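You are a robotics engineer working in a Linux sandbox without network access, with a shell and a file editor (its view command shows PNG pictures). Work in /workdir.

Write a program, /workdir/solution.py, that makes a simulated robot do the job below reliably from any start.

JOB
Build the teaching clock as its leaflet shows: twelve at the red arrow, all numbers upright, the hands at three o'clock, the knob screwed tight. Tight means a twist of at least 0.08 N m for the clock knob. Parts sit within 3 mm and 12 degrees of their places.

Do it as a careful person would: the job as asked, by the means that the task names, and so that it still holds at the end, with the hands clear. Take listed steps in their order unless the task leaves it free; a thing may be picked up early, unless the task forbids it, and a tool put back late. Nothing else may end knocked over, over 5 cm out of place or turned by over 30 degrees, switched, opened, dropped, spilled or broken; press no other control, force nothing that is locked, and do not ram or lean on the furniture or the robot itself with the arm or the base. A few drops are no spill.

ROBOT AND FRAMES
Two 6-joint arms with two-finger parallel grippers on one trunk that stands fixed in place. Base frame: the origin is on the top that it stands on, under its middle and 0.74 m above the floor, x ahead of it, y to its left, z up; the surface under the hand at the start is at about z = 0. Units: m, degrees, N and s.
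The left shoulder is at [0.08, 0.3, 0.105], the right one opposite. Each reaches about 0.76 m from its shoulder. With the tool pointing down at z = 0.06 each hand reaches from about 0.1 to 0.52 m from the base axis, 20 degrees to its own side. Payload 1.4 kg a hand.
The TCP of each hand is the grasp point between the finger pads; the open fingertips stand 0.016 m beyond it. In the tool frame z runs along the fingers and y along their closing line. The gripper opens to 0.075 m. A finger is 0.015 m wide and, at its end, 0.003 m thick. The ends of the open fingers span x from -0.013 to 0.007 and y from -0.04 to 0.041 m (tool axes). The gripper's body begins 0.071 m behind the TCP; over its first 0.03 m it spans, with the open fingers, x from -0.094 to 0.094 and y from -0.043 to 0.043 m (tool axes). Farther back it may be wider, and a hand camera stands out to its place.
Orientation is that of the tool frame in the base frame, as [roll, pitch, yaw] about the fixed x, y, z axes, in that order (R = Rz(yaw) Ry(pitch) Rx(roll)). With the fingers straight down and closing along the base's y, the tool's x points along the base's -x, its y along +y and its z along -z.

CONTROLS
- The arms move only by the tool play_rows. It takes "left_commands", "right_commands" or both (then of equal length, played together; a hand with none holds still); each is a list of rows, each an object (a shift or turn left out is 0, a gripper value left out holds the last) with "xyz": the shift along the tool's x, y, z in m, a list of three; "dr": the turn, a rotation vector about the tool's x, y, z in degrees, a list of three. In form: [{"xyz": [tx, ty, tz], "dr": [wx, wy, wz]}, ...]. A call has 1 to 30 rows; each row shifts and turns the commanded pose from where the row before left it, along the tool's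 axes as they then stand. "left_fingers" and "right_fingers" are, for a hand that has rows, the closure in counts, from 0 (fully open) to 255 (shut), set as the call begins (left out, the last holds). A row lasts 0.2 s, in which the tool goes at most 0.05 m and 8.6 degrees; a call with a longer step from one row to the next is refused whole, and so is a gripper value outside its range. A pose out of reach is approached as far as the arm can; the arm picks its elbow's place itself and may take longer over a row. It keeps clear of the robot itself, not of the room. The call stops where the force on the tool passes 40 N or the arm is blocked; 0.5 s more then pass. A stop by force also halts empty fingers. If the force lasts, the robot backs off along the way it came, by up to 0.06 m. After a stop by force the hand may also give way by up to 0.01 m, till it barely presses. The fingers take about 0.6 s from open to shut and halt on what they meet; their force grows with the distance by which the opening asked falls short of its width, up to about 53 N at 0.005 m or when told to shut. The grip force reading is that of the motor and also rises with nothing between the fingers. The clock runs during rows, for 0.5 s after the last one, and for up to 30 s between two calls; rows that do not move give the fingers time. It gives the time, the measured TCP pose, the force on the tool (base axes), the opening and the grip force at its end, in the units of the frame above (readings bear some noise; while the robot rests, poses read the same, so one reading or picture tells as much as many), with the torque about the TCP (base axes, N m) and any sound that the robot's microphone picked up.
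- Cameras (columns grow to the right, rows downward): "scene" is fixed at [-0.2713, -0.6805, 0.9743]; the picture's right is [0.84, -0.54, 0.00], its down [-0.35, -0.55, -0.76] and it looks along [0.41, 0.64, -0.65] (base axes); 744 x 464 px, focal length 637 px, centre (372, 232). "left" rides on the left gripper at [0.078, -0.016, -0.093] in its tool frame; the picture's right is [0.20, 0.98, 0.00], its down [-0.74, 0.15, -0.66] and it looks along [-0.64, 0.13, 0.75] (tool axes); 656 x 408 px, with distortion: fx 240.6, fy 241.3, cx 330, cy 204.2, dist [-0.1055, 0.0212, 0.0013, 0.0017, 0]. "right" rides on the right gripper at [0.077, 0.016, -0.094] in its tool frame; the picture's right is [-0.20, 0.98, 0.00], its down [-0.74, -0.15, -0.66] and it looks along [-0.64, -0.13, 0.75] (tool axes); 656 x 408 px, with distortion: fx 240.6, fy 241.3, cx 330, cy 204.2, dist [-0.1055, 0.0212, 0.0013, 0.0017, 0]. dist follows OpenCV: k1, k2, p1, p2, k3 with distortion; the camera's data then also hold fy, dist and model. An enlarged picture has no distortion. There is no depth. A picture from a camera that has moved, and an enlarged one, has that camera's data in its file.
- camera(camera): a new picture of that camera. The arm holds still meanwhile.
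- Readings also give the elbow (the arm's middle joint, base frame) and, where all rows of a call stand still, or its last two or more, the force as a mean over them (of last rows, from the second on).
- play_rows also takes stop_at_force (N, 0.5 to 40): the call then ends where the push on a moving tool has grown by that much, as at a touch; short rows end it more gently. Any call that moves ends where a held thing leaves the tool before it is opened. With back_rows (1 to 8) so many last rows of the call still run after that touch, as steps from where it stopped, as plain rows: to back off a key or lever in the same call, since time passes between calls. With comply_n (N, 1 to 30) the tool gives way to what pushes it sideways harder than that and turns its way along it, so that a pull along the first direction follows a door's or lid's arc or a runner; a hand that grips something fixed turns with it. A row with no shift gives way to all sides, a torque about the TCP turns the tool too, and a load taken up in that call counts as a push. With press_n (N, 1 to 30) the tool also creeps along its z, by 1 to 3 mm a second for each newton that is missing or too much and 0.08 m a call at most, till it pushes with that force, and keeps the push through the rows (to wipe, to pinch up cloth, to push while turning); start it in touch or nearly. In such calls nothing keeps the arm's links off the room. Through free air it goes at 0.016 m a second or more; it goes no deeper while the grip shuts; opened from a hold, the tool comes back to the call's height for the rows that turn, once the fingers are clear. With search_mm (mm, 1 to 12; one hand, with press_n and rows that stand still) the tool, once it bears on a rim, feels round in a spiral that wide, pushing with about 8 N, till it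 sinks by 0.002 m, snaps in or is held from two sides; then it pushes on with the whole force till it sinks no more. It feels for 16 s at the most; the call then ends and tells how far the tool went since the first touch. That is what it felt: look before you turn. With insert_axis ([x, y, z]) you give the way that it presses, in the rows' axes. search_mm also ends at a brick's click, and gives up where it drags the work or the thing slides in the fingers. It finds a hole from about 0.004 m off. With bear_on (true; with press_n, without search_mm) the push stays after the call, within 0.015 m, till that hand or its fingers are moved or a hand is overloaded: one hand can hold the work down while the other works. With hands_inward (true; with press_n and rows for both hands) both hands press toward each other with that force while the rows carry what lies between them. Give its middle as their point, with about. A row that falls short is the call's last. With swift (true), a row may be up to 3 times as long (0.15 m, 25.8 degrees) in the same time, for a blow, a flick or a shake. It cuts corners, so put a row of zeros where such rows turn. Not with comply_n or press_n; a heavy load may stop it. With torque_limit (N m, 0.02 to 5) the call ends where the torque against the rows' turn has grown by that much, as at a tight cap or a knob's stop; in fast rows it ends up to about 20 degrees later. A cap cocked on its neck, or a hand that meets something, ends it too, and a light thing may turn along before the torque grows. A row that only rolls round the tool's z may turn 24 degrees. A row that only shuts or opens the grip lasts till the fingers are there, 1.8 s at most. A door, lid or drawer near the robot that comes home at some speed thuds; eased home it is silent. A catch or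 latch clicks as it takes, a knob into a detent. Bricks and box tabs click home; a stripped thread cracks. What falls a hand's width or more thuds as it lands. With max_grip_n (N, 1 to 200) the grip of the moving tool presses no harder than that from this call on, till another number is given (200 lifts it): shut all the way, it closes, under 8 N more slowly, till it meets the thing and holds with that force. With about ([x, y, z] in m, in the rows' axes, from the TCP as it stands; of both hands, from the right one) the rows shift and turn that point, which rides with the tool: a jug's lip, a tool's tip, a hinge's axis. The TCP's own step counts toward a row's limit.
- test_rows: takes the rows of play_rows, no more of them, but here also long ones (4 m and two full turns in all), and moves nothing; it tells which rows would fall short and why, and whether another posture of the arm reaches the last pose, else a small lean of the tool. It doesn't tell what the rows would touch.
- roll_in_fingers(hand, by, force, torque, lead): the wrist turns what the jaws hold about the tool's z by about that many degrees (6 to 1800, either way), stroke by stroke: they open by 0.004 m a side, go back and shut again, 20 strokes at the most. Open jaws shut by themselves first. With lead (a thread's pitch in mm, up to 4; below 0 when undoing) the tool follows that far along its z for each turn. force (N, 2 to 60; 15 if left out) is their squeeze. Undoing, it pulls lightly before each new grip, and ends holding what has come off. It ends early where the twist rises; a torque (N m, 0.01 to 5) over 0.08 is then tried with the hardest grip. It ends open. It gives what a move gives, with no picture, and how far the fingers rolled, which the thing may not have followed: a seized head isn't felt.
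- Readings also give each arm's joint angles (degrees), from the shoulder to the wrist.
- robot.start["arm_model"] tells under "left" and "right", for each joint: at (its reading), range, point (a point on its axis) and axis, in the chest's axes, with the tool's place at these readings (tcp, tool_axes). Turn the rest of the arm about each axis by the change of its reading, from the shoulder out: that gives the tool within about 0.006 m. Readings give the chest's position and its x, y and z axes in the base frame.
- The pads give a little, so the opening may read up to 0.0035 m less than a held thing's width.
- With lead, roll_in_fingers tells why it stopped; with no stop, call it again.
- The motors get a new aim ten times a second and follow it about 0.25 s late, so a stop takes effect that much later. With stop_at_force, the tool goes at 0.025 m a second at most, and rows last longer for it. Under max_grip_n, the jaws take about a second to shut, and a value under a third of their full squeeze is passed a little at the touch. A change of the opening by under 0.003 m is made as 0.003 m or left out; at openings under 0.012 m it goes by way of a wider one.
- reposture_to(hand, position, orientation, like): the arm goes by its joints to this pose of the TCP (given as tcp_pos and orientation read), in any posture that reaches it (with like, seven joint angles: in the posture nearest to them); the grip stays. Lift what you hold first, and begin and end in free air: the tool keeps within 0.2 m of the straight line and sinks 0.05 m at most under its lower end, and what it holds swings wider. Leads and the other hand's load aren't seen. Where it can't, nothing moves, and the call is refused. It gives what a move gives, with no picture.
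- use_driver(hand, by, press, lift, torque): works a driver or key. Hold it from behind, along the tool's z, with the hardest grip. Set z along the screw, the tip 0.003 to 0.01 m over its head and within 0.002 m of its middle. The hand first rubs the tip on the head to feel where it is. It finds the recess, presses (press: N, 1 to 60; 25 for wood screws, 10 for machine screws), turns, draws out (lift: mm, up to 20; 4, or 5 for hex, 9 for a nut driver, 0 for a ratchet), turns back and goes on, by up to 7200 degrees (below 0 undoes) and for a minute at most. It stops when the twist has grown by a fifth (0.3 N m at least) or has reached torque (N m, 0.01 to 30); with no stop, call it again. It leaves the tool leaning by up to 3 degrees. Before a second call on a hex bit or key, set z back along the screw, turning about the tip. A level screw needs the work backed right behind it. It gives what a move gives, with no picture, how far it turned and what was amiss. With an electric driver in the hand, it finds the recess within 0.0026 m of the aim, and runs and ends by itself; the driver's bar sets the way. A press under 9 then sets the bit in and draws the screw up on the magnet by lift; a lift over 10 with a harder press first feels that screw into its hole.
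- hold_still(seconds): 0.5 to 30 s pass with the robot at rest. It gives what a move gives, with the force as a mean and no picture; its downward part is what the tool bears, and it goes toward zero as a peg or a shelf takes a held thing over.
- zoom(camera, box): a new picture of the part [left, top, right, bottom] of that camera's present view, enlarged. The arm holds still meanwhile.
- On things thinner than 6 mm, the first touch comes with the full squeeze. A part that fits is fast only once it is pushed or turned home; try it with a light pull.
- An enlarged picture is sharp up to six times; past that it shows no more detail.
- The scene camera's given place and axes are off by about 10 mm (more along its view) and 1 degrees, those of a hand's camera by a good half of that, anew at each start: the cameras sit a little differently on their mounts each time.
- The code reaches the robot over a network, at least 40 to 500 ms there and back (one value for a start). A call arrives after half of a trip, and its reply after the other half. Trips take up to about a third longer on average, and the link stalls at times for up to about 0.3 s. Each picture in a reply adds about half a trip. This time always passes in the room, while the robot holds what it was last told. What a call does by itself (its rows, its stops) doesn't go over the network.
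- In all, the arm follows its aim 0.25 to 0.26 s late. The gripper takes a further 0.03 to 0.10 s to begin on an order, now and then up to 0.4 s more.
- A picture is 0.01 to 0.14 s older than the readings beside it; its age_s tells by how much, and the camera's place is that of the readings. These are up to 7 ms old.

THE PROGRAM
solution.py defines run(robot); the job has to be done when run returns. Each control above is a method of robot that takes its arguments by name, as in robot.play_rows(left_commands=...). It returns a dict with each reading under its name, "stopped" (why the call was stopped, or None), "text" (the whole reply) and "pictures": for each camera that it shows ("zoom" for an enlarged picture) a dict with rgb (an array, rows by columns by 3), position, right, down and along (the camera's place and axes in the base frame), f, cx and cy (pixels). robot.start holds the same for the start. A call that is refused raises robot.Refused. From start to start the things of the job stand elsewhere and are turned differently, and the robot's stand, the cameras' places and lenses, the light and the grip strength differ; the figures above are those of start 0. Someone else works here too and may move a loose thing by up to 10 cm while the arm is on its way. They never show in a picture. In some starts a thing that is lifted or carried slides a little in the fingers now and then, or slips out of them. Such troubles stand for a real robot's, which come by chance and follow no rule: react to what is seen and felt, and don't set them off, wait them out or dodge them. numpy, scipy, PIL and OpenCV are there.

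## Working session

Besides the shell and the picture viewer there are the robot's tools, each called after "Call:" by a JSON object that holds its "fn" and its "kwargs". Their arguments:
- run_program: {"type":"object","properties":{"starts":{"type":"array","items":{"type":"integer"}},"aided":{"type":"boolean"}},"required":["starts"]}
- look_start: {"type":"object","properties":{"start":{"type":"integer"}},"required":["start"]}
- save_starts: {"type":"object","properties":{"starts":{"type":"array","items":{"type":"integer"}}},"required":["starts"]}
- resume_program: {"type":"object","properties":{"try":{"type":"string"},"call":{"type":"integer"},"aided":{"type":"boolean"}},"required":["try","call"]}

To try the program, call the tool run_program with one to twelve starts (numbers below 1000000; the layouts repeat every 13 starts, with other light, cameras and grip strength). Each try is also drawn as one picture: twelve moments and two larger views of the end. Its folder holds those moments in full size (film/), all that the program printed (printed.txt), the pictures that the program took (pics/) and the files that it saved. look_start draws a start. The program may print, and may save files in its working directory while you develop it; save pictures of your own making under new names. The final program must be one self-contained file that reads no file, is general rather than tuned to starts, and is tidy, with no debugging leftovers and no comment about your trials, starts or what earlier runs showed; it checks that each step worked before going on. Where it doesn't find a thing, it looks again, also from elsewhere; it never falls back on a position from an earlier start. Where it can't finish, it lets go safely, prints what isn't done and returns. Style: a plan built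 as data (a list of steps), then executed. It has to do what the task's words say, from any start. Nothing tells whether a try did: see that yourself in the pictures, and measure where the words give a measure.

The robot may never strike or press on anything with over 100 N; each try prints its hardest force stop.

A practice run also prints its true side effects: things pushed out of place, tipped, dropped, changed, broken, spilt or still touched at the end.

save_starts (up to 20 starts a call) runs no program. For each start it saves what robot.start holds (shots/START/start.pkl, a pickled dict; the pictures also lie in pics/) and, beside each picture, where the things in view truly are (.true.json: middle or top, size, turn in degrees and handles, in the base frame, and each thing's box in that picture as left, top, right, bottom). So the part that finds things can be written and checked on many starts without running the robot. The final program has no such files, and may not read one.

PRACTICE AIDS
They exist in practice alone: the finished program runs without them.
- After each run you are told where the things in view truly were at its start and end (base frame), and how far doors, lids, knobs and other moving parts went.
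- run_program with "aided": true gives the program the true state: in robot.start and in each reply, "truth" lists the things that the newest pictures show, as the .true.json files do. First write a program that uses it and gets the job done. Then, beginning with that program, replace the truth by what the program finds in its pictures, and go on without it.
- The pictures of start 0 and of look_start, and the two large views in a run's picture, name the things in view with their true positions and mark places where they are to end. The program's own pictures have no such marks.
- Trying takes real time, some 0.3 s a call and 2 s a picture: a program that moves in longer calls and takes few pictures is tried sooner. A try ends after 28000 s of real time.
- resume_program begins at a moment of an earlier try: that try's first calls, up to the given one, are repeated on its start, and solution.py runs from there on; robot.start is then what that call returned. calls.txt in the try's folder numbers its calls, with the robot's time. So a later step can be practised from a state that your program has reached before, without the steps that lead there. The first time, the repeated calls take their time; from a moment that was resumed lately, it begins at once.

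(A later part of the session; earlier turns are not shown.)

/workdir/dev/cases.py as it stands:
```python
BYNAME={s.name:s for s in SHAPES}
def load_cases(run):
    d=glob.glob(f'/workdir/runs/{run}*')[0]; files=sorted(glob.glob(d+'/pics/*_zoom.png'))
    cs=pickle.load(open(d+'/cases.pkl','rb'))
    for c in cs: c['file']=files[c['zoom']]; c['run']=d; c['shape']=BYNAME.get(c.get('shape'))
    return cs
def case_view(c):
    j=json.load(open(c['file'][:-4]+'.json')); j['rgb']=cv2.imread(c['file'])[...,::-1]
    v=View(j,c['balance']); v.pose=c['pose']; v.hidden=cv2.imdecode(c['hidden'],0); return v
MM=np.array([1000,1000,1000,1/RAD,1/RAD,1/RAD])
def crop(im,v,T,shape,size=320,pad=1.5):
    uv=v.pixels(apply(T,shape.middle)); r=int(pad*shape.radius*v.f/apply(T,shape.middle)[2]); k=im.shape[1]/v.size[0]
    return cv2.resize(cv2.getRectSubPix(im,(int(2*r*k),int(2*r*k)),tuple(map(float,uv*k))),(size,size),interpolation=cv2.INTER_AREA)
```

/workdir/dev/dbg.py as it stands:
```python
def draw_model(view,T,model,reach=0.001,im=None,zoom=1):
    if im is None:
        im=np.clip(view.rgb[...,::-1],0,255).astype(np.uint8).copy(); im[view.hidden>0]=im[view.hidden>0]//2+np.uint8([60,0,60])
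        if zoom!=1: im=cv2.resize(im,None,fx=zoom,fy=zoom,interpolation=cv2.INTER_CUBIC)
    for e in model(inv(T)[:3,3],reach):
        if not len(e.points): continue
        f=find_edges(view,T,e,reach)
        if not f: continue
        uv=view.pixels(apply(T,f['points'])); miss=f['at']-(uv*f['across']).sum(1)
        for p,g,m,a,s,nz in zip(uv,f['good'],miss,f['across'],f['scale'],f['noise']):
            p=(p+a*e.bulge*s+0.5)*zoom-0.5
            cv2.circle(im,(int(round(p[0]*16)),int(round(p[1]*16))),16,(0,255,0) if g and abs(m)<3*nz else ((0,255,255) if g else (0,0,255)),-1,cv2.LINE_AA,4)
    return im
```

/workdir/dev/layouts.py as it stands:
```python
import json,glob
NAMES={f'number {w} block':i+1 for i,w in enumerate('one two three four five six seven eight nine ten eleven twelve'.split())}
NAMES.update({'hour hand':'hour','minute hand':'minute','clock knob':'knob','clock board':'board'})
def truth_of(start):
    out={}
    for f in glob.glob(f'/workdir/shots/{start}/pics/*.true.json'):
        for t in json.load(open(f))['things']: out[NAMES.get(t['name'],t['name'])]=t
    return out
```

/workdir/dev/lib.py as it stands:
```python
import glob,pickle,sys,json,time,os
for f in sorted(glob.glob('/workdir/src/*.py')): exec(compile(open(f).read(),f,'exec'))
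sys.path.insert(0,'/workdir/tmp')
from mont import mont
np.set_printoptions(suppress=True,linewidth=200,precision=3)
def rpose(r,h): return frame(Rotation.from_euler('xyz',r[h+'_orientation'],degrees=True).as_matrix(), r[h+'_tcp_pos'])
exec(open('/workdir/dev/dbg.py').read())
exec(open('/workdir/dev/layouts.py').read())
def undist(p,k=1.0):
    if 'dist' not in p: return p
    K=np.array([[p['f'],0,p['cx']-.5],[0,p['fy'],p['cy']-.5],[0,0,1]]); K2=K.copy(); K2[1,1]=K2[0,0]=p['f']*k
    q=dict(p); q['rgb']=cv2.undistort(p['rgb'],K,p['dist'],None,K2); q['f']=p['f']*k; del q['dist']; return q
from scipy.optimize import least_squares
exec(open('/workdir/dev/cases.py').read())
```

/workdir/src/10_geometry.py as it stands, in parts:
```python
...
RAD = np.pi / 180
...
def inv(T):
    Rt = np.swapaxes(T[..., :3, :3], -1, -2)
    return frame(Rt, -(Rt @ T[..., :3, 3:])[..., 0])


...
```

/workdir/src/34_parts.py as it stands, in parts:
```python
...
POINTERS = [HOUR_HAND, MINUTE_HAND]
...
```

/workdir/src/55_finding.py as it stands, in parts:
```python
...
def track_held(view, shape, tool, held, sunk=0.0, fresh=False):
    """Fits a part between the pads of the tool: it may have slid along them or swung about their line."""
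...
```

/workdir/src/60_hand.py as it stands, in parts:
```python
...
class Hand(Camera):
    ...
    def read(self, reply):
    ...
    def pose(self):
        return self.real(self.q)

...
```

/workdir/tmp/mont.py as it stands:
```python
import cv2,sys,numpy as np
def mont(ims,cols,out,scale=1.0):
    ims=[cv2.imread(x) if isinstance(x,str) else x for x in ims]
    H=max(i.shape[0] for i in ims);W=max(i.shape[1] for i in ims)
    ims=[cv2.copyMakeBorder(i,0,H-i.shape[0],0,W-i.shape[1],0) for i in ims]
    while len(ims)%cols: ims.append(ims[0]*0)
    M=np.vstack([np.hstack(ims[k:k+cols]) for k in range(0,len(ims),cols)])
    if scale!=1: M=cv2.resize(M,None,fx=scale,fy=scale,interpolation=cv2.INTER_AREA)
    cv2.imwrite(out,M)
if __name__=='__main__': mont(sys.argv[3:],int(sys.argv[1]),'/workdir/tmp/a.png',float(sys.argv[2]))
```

View /workdir/tmp/o.png

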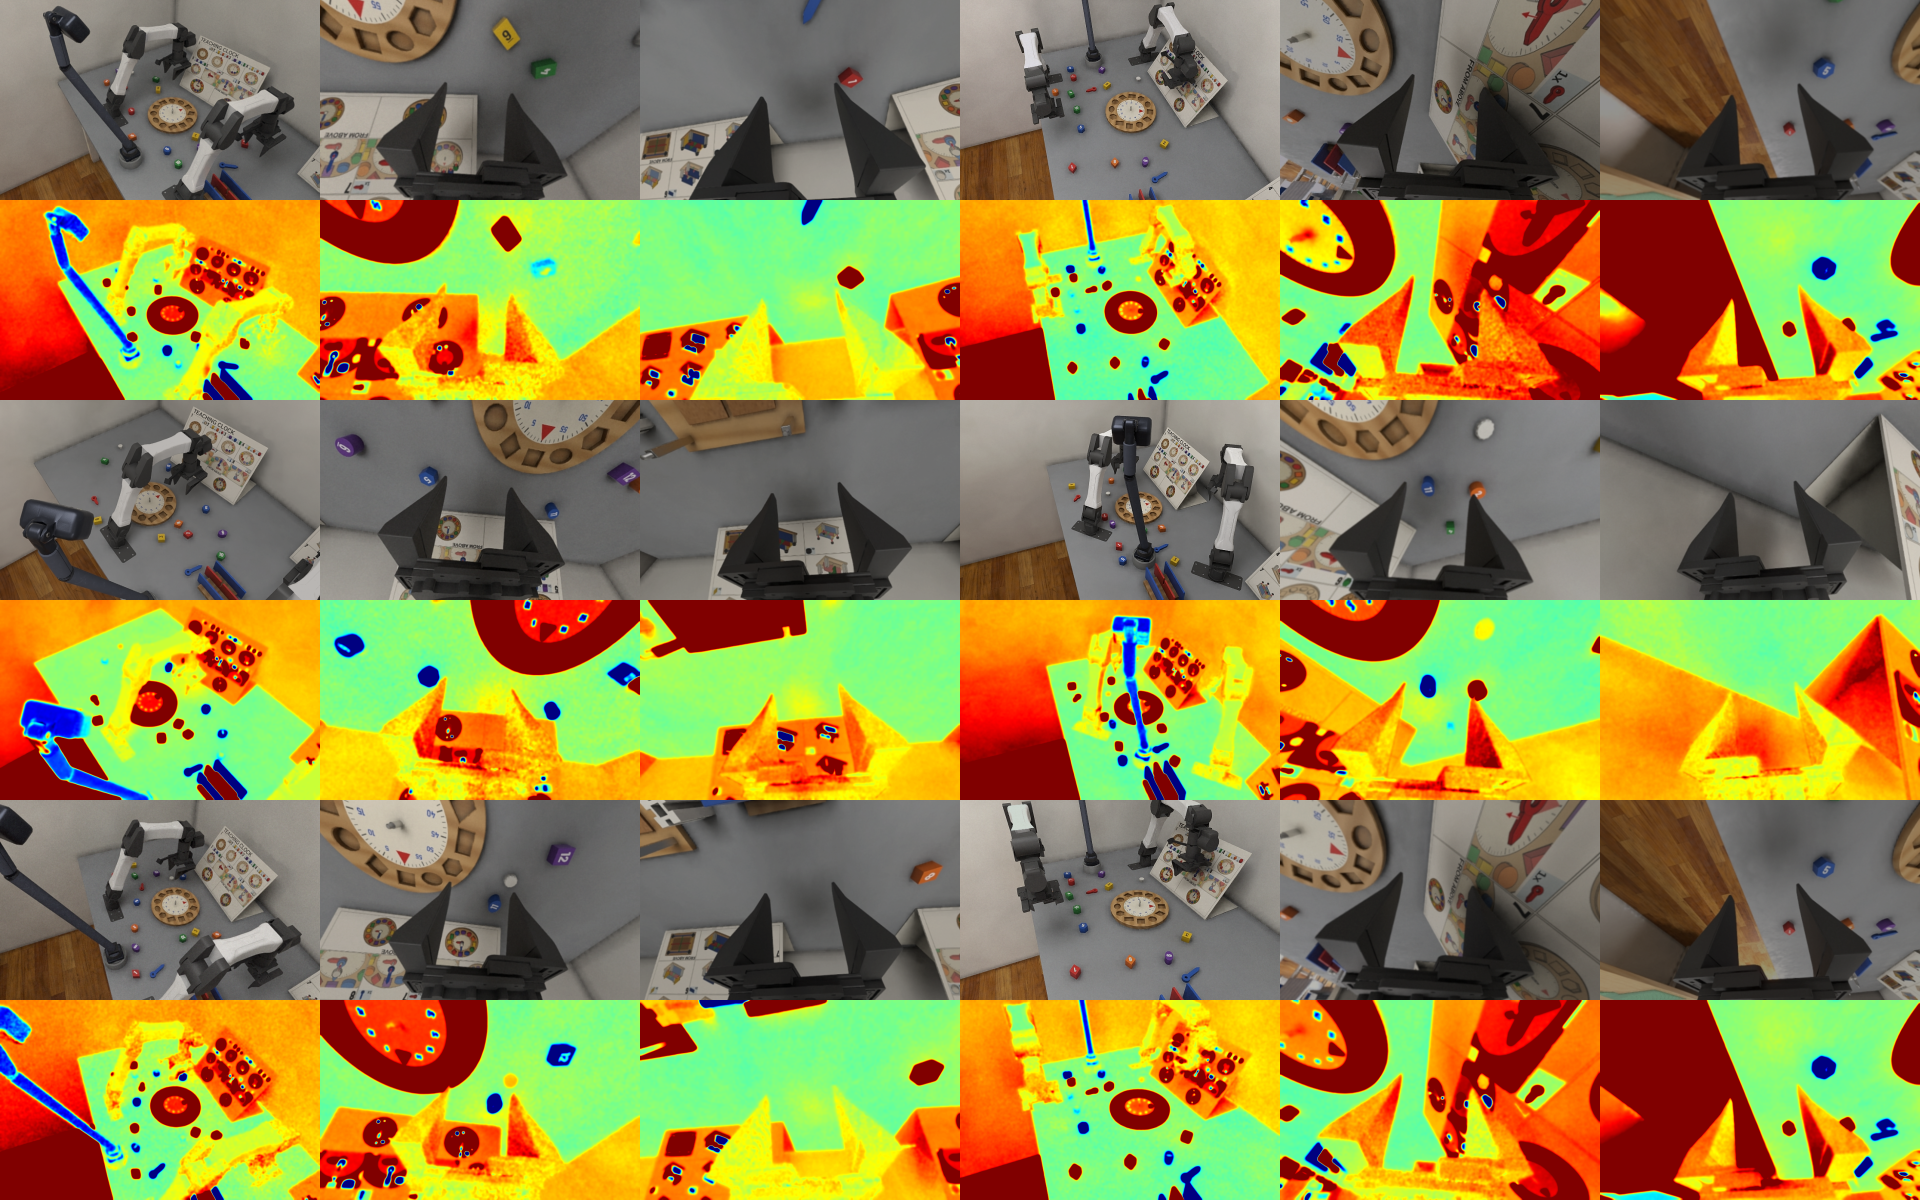

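```bash
cd /workdir; cat > tmp/h1.py <<'E'
exec(open('/workdir/dev/lib.py').read())
ims=[]
for run in ('011_start3','011_start11'):
  held=None; st,log=pickle.load(open(f'/workdir/runs/{run}/log.pkl','rb'))
  for c in load_cases(run):
    if c['kind']=='load' and c['shape'] in POINTERS:
        v=case_view(c); f=track_held(v,c['shape'],c['tool'],c['held'] if c['fresh'] else held,c['sunk'],c['fresh'])
        t=[(t['tilt'],t['foot_top_z']) for t in log[c['n']-1][2].get('truth',[]) if t['name']==c['shape'].name]
        if not f: print(c['n'],None,t); P=c['tool']@held
        else:
            held=inv(c['tool'])@f.pose; P=f.pose; W=v.pose@f.pose
            print(c['n'],(held[:3,3]*1000).round(1),'pitch',round(np.arcsin(W[2,1])/RAD,1),'roll',round(np.arcsin(W[2,0])/RAD,1),round(f.support,2),t)
        im=draw_model(v,P,c['shape'].model); ims.append(crop(im,v,P,c['shape'],400,1.15))
mont(ims[:6]+ims[-6:],4,'/workdir/tmp/o.png')
E
python tmp/h1.py
```

```text
259 [-3.6  0.6 21. ] pitch 1.0 roll -0.2 0.88 [(0, [0.0, 0.01])]
262 [-5.   1.4 22.8] pitch 0.0 roll -0.4 0.85 [(0, [0.078, 0.088])]
264 [-5.1  1.4 22.8] pitch 1.3 roll -0.6 0.85 [(1, [0.061, 0.072])]
266 None [(7, [0.047, 0.067])]
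269 [-5.7  1.5 21.6] pitch 2.3 roll 0.2 0.76 [(8, [0.057, 0.078])]
271 [-11.3   3.   31.2] pitch 5.7 roll 0.4 0.64 [(12, [0.056, 0.083])]
273 None [(13, [0.03, 0.059])]
275 [-11.4   3.3  31.1] pitch 6.4 roll 0.4 0.62 [(13, [0.054, 0.082])]
277 None [(12, [0.045, 0.071])]
280 [-9.7  2.8 28. ] pitch 6.7 roll 1.3 0.62 [(12, [0.054, 0.081])]
282 None [(12, [0.045, 0.071])]
236 [-3.9 -0.2 17.8] pitch -0.8 roll -0.1 0.9 [(0, [0.0, 0.01])]
239 [-4.  -0.2 17.8] pitch 0.1 roll -0.2 0.83 [(1, [0.076, 0.087])]
241 [-4.  -0.2 17.7] pitch 0.1 roll -0.1 0.87 [(1, [0.054, 0.065])]
243 [-3.9 -0.3 17.8] pitch 0.3 roll 0.0 0.73 [(1, [0.019, 0.03])]
253 [-0.5  0.  20. ] pitch 0.3 roll -0.1 0.95 [(0, [0.0, 0.01])]
256 [-0.6  0.1 20. ] pitch -0.2 roll -0.2 0.9 [(0, [0.077, 0.088])]
258 [-0.7  0.1 20. ] pitch -0.1 roll -0.2 0.93 [(0, [0.057, 0.067])]
260 [-0.7  0.2 19.9] pitch 0.6 roll -0.1 0.83 [(0, [0.029, 0.039])]
```

View /workdir/tmp/o.png

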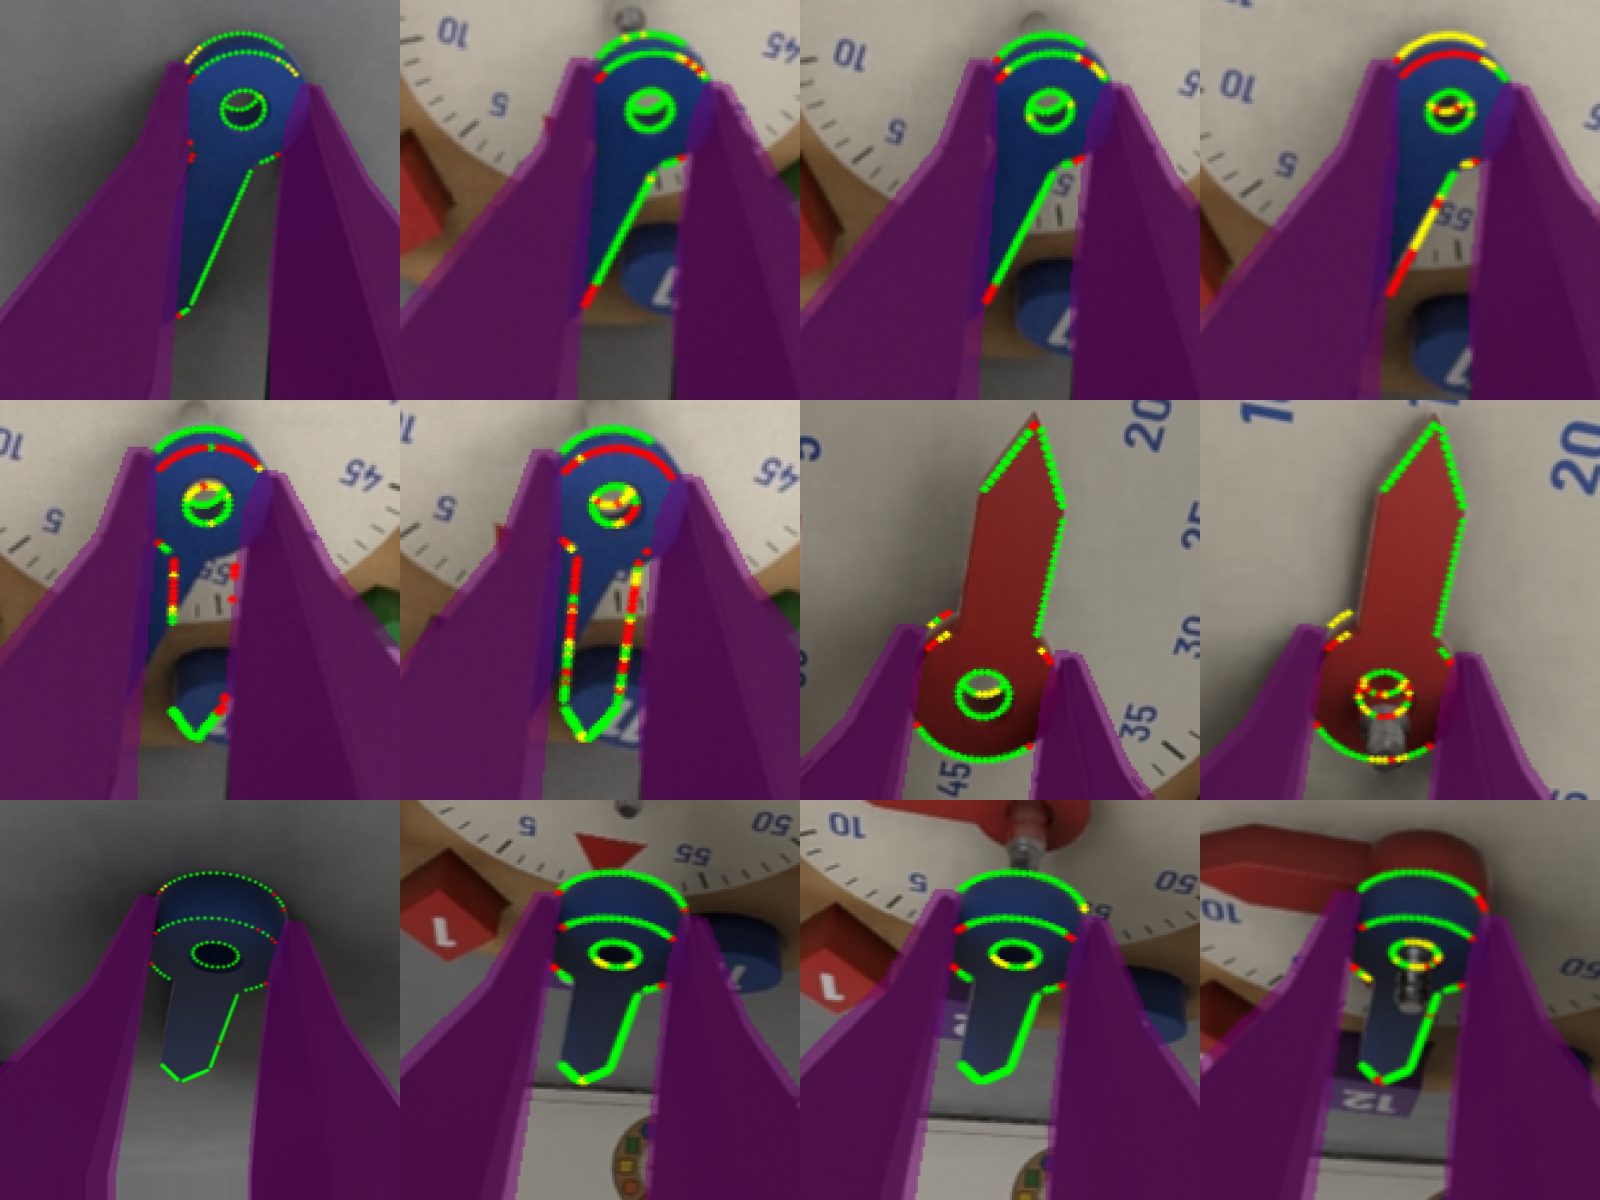

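```bash
cd /workdir; wc -l src/*.py dev/*.py; cat src/10_geometry.py src/15_body.py src/20_kit.py
```

```text
   154 src/10_geometry.py
    58 src/15_body.py
    62 src/20_kit.py
    62 src/21_numerals.py
   281 src/30_vision.py
    82 src/32_fingers.py
   132 src/34_parts.py
   104 src/40_calibration.py
   129 src/50_room.py
   251 src/55_finding.py
   207 src/60_hand.py
    98 src/65_planner.py
    61 src/70_grips.py
   181 src/80_job.py
   121 src/85_skills.py
     4 dev/build.py
    13 dev/cases.py
    13 dev/dbg.py
    15 dev/dry.py
    35 dev/exp1.py
    23 dev/exp2.py
    12 dev/exp3.py
    21 dev/exp4.py
    34 dev/glyphs.py
    34 dev/kin0.py
     8 dev/layouts.py
    14 dev/lib.py
    62 dev/rec.py
     8 dev/resume.py
    14 dev/run7.py
  2293 total
import copy

import cv2
import numpy as np
from scipy import ndimage
from scipy.sparse.csgraph import dijkstra
from scipy.spatial.transform import Rotation

# ---------------------------------------------------------------------------
# Frames
# ---------------------------------------------------------------------------

RAD = np.pi / 180


def turn(axis, angle):
    """Rotation matrices about x (0), y (1) or z (2); angle may be an array."""
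    c, s = np.cos(angle), np.sin(angle)
    i, j = (axis + 1) % 3, (axis + 2) % 3
    R = np.zeros(np.shape(angle) + (3, 3))
    R[..., axis, axis] = 1
    R[..., i, i] = R[..., j, j] = c
    R[..., i, j], R[..., j, i] = -s, s
    return R


def frame(R=np.eye(3), p=(0, 0, 0)):
    R, p = np.asarray(R), np.asarray(p)
    T = np.zeros(np.broadcast_shapes(R.shape[:-2], p.shape[:-1]) + (4, 4))
    T[..., :3, :3], T[..., :3, 3], T[..., 3, 3] = R, p, 1
    return T


def flat(x, y, yaw=0.0, z=0.0):
    return frame(turn(2, yaw), (x, y, z))


def inv(T):
    Rt = np.swapaxes(T[..., :3, :3], -1, -2)
    return frame(Rt, -(Rt @ T[..., :3, 3:])[..., 0])


def apply(T, points):
    return np.asarray(points) @ T[:3, :3].T + T[:3, 3]


def rotvec(R):
    return Rotation.from_matrix(R).as_rotvec()


def nudge(step):
    """Frame of a shift (first three) and a rotation vector (last three)."""
    return frame(Rotation.from_rotvec(step[..., 3:]).as_matrix(), step[..., :3])


def step_of(T):
    return np.concatenate([T[..., :3, 3], rotvec(T[..., :3, :3])], -1)


def shifted(T, dx=0.0, dy=0.0, dz=0.0):
    return frame(T[:3, :3], T[:3, 3] + (dx, dy, dz))


def yaw_of(T):
    return np.arctan2(T[1, 0] - T[0, 1], T[0, 0] + T[1, 1])


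def tilt_of(T):
    return np.arccos(np.clip(T[2, 2], -1, 1))


def wrap(angle):
    return (angle + np.pi) % (2 * np.pi) - np.pi


def heading(angle):
    return np.stack([np.cos(angle), np.sin(angle)], -1)


def lift(xy, z):
    xy = np.asarray(xy, float)
    return np.concatenate([xy, np.broadcast_to(z, xy.shape[:-1])[..., None]], -1)


def norm(v):
    return np.linalg.norm(v, axis=-1)


def unit(v):
    return v / np.maximum(norm(v), 1e-12)[..., None]


def tool_pose(point, yaw, lean=0.0):
    """Fingers down at point, the camera looking along yaw; lean tips them that way."""
    R = turn(2, yaw) @ turn(1, np.pi - np.asarray(lean))
    return frame(R, point)


# ---------------------------------------------------------------------------
# Arm kinematics
# ---------------------------------------------------------------------------

SIDES = {"left": 1, "right": -1}
JOINT_RANGE = RAD * np.array([[-148, 173], [-88, 118], [2, 175], [-88, 88], [2, 178], [-118, 118]])
MOUNT = np.array([0.06, 0.3, 0.105])
SHOULDER, UPPER_ARM, FOREARM, ELBOW_CRANK, WRIST = 0.02, 0.264, 0.245, 0.06, 0.074
TCP_OFFSET = np.array([0.044, 0.0, 0.1663])


def mount_of(side):
    return MOUNT * (1, SIDES[side], 1)


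def links(side, q):
    """Frames of turret, upper arm, forearm, wrist, wrist pivot and tool at joint angles q."""
    s, q = SIDES[side], np.asarray(q)
    turret = frame(turn(2, -s * q[..., 0]), mount_of(side))
    upper = turret @ frame(turn(1, q[..., 1]), (SHOULDER, 0, 0))
    fore = upper @ frame(turn(1, q[..., 2]), (0, 0, UPPER_ARM))
    wrist = fore @ frame(turn(1, q[..., 3]), (-ELBOW_CRANK, 0, FOREARM))
    pivot = wrist @ frame(turn(0, -s * (q[..., 4] - np.pi / 2)), (0, 0, WRIST))
    tool = pivot @ frame(turn(2, -s * q[..., 5])) @ frame(p=TCP_OFFSET)
    return turret, upper, fore, wrist, pivot, tool


def forward(side, q):
    return links(side, q)[-1]


def inverse(side, T):
    """Joint angles for tool poses T; NaN where the arm is too short."""
    s, R = SIDES[side], T[..., :3, :3]
    pivot = T[..., :3, 3] - R @ TCP_OFFSET - mount_of(side)
    azimuth = np.arctan2(pivot[..., 1], pivot[..., 0])
    local = turn(2, -azimuth) @ R
    pitch = np.arctan2(local[..., 0, 2], local[..., 2, 2]) % (2 * np.pi)
    swing = -np.arcsin(np.clip(local[..., 1, 2], -1, 1))
    rest = turn(0, -swing) @ turn(1, -pitch) @ local
    roll = np.arctan2(rest[..., 1, 0], rest[..., 0, 0])
    out = np.hypot(pivot[..., 0], pivot[..., 1]) - SHOULDER - WRIST * np.sin(pitch)
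    up = pivot[..., 2] - WRIST * np.cos(pitch)
    fore = np.hypot(FOREARM, ELBOW_CRANK)
    cosine = (out ** 2 + up ** 2 - UPPER_ARM ** 2 - fore ** 2) / (2 * UPPER_ARM * fore)
    bend = np.arccos(np.where(abs(cosine) <= 1, cosine, np.nan))
    shoulder = np.arctan2(out, up) - np.arctan2(fore * np.sin(bend), UPPER_ARM + fore * cosine)
    elbow = bend + np.arctan2(ELBOW_CRANK, FOREARM)
    return np.stack([-s * azimuth, shoulder, elbow, pitch - shoulder - elbow,
                     np.pi / 2 - s * swing, -s * roll], -1)


def joint_margin(q):
    """Distance to the nearest joint stop; negative when out of range or reach."""
    margin = np.minimum(q - JOINT_RANGE[:, 0], JOINT_RANGE[:, 1] - q).min(-1)
    return np.nan_to_num(margin, nan=-1.0)


# ---------------------------------------------------------------------------
# The robot's body as balls: x, y, z and radius
# ---------------------------------------------------------------------------

def balls(start, end, radius, count):
    return lift(np.linspace(start, end, count), radius)


LINK_BALLS = [
    np.array([(0.015, 0, 0, 0.055)]),
    np.vstack([balls((0, 0, 0.06), (0, 0, 0.19), 0.038, 4), (0, 0, 0.25, 0.055)]),
    np.vstack([(-0.04, 0, 0.02, 0.052), balls((-0.06, 0, 0.07), (-0.06, 0, 0.2), 0.036, 4),
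               (-0.06, 0, 0.245, 0.045)]),
    np.array([(0, 0, 0, 0.042), (0.0, 0, 0.04, 0.04), (-0.05, 0, 0.074, 0.036)]),
    np.array([(0, 0, 0, 0.042), (0, 0, 0.045, 0.04)]),
]
HAND_BALLS = np.vstack([
    balls((-0.044, -0.04, -0.092), (-0.044, 0.04, -0.092), 0.024, 3),
    balls((-0.078, -0.045, -0.085), (-0.078, 0.045, -0.085), 0.018, 4),
    balls((-0.01, -0.045, -0.085), (-0.01, 0.045, -0.085), 0.018, 4),
    balls((0.02, 0, -0.11), (0.055, 0, -0.11), 0.018, 2),
    balls((0.082, -0.016, -0.099), (0.082, 0.016, -0.099), 0.021, 2),
])
FINGER_BALLS = np.array([
    (0.0, 0.0012, 0.0135, 0.0035), (-0.006, 0.0012, 0.0135, 0.0035), (-0.011, 0.002, 0.007, 0.0035),
    (0.0, 0.002, 0.007, 0.004), (-0.002, 0.002, -0.001, 0.005), (-0.013, 0.002, -0.001, 0.005),
    (-0.003, 0.003, -0.013, 0.008), (-0.02, 0.002, -0.011, 0.007), (-0.004, 0.008, -0.03, 0.011),
    (-0.024, 0.002, -0.03, 0.01), (-0.005, 0.012, -0.053, 0.016), (-0.031, 0.003, -0.055, 0.015),
])
MAST_BALLS = np.vstack([(0, 0, 0.01, 0.045), (0, 0, 0.055, 0.033),
                        balls((0, 0, 0.08), (-0.16, 0, 0.54), 0.024, 16),
                        balls((-0.16, 0, 0.54), (-0.16, 0, 0.66), 0.03, 4),
                        balls((-0.12, -0.025, 0.66), (-0.12, 0.025, 0.66), 0.045, 2)])


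def foot_balls(side):
    x, y, _ = mount_of(side)
    return np.vstack([(x, y, 0.03, 0.05), balls((x, y - 0.075, -0.02), (x, y + 0.075, -0.02), 0.042, 5)])


def hand_balls(opening):
    finger = FINGER_BALLS + (0, opening / 2, 0, 0)
    return np.vstack([HAND_BALLS, finger, finger * (1, -1, 1, 1)])


def placed(T, local):
    """Balls carried by frames T, which may be many."""
    centres = local[:, :3] @ np.swapaxes(T[..., :3, :3], -1, -2) + T[..., None, :3, 3]
    return lift(centres, local[:, 3])


def gaps(these, those):
    """For each of these balls, the distance to the nearest of those."""
    square = (these[..., :3] ** 2).sum(-1)[..., None] + (those[..., :3] ** 2).sum(-1)[..., None, :] \
        - 2 * these[..., :3] @ np.swapaxes(those[..., :3], -1, -2)
    return (np.sqrt(np.maximum(square, 0)) - those[..., None, :, 3]).min(-1) - these[..., 3]


# ---------------------------------------------------------------------------
# The kit, as its leaflet shows it. Twelve o'clock is +y in every part's frame.
# ---------------------------------------------------------------------------

BOARD_RADIUS, BOARD_TOP, BOARD_BEVEL = 0.1248, 0.018, 0.0012
DIAL_RADIUS, DIAL_TOP = 0.068, 0.0183
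POCKET_RING, POCKET_FLOOR, POCKET_PLAY = 0.095, 0.009, 0.00065
POST_TOP = 0.049
ARROW = np.array([(0.0, 0.0638), (-0.0108, 0.0421), (0.0108, 0.0421)])


def ellipse(a, b, count=48):
    return heading(np.arange(count) * 2 * np.pi / count) * (a, b)


def box(a, b):
    return np.array([(a, b), (-a, b), (-a, -b), (a, -b)])


def edge_normals(outline):
    along = unit(np.roll(outline, -1, 0) - outline)
    return along[:, ::-1] * (1, -1)


def grown(outline, by):
    """The anticlockwise polygon with every side moved outward."""
    after = edge_normals(outline)
    before = np.roll(after, 1, 0)
    return outline + by * (after + before) / (1 + (after * before).sum(1))[:, None]


def samples(outline, spacing, inset=0.0):
    """Points spread along a closed polygon, with the outward normal at each."""
    ends = np.roll(outline, -1, 0)
    length = norm(ends - outline)
    total = np.concatenate([[0], np.cumsum(length)])
    count = max(int(total[-1] / spacing), 4)
    at = (np.arange(count) + 0.5) * total[-1] / count
    side = np.searchsorted(total, at) - 1
    run = at - total[side]
    keep = (length[side] < 4 * inset) | ((run > inset) & (run < length[side] - inset))
    points = outline[side] + (ends - outline)[side] * (run / length[side])[:, None]
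    return points[keep], edge_normals(outline)[side][keep]


OUTLINES = {
    "diamond": ellipse(0.0175, 0.0215, 4),
    "circle": ellipse(0.0165, 0.0165),
    "square": box(0.0145, 0.0145),
    "oblong": box(0.012, 0.018),
    "hexagon": ellipse(0.018, 0.018, 6),
    "oval": ellipse(0.0195, 0.0135),
}
BLOCK_SHAPES = ["diamond", "circle", "square", "oblong", "hexagon", "oval",
                "circle", "diamond", "oblong", "hexagon", "oval", "square"]
BLOCK_COLOURS = ["red", "orange", "yellow", "green", "blue", "purple"] * 2


def pocket_centre(number):
    return POCKET_RING * heading(np.pi / 2 - number * np.pi / 6)
```

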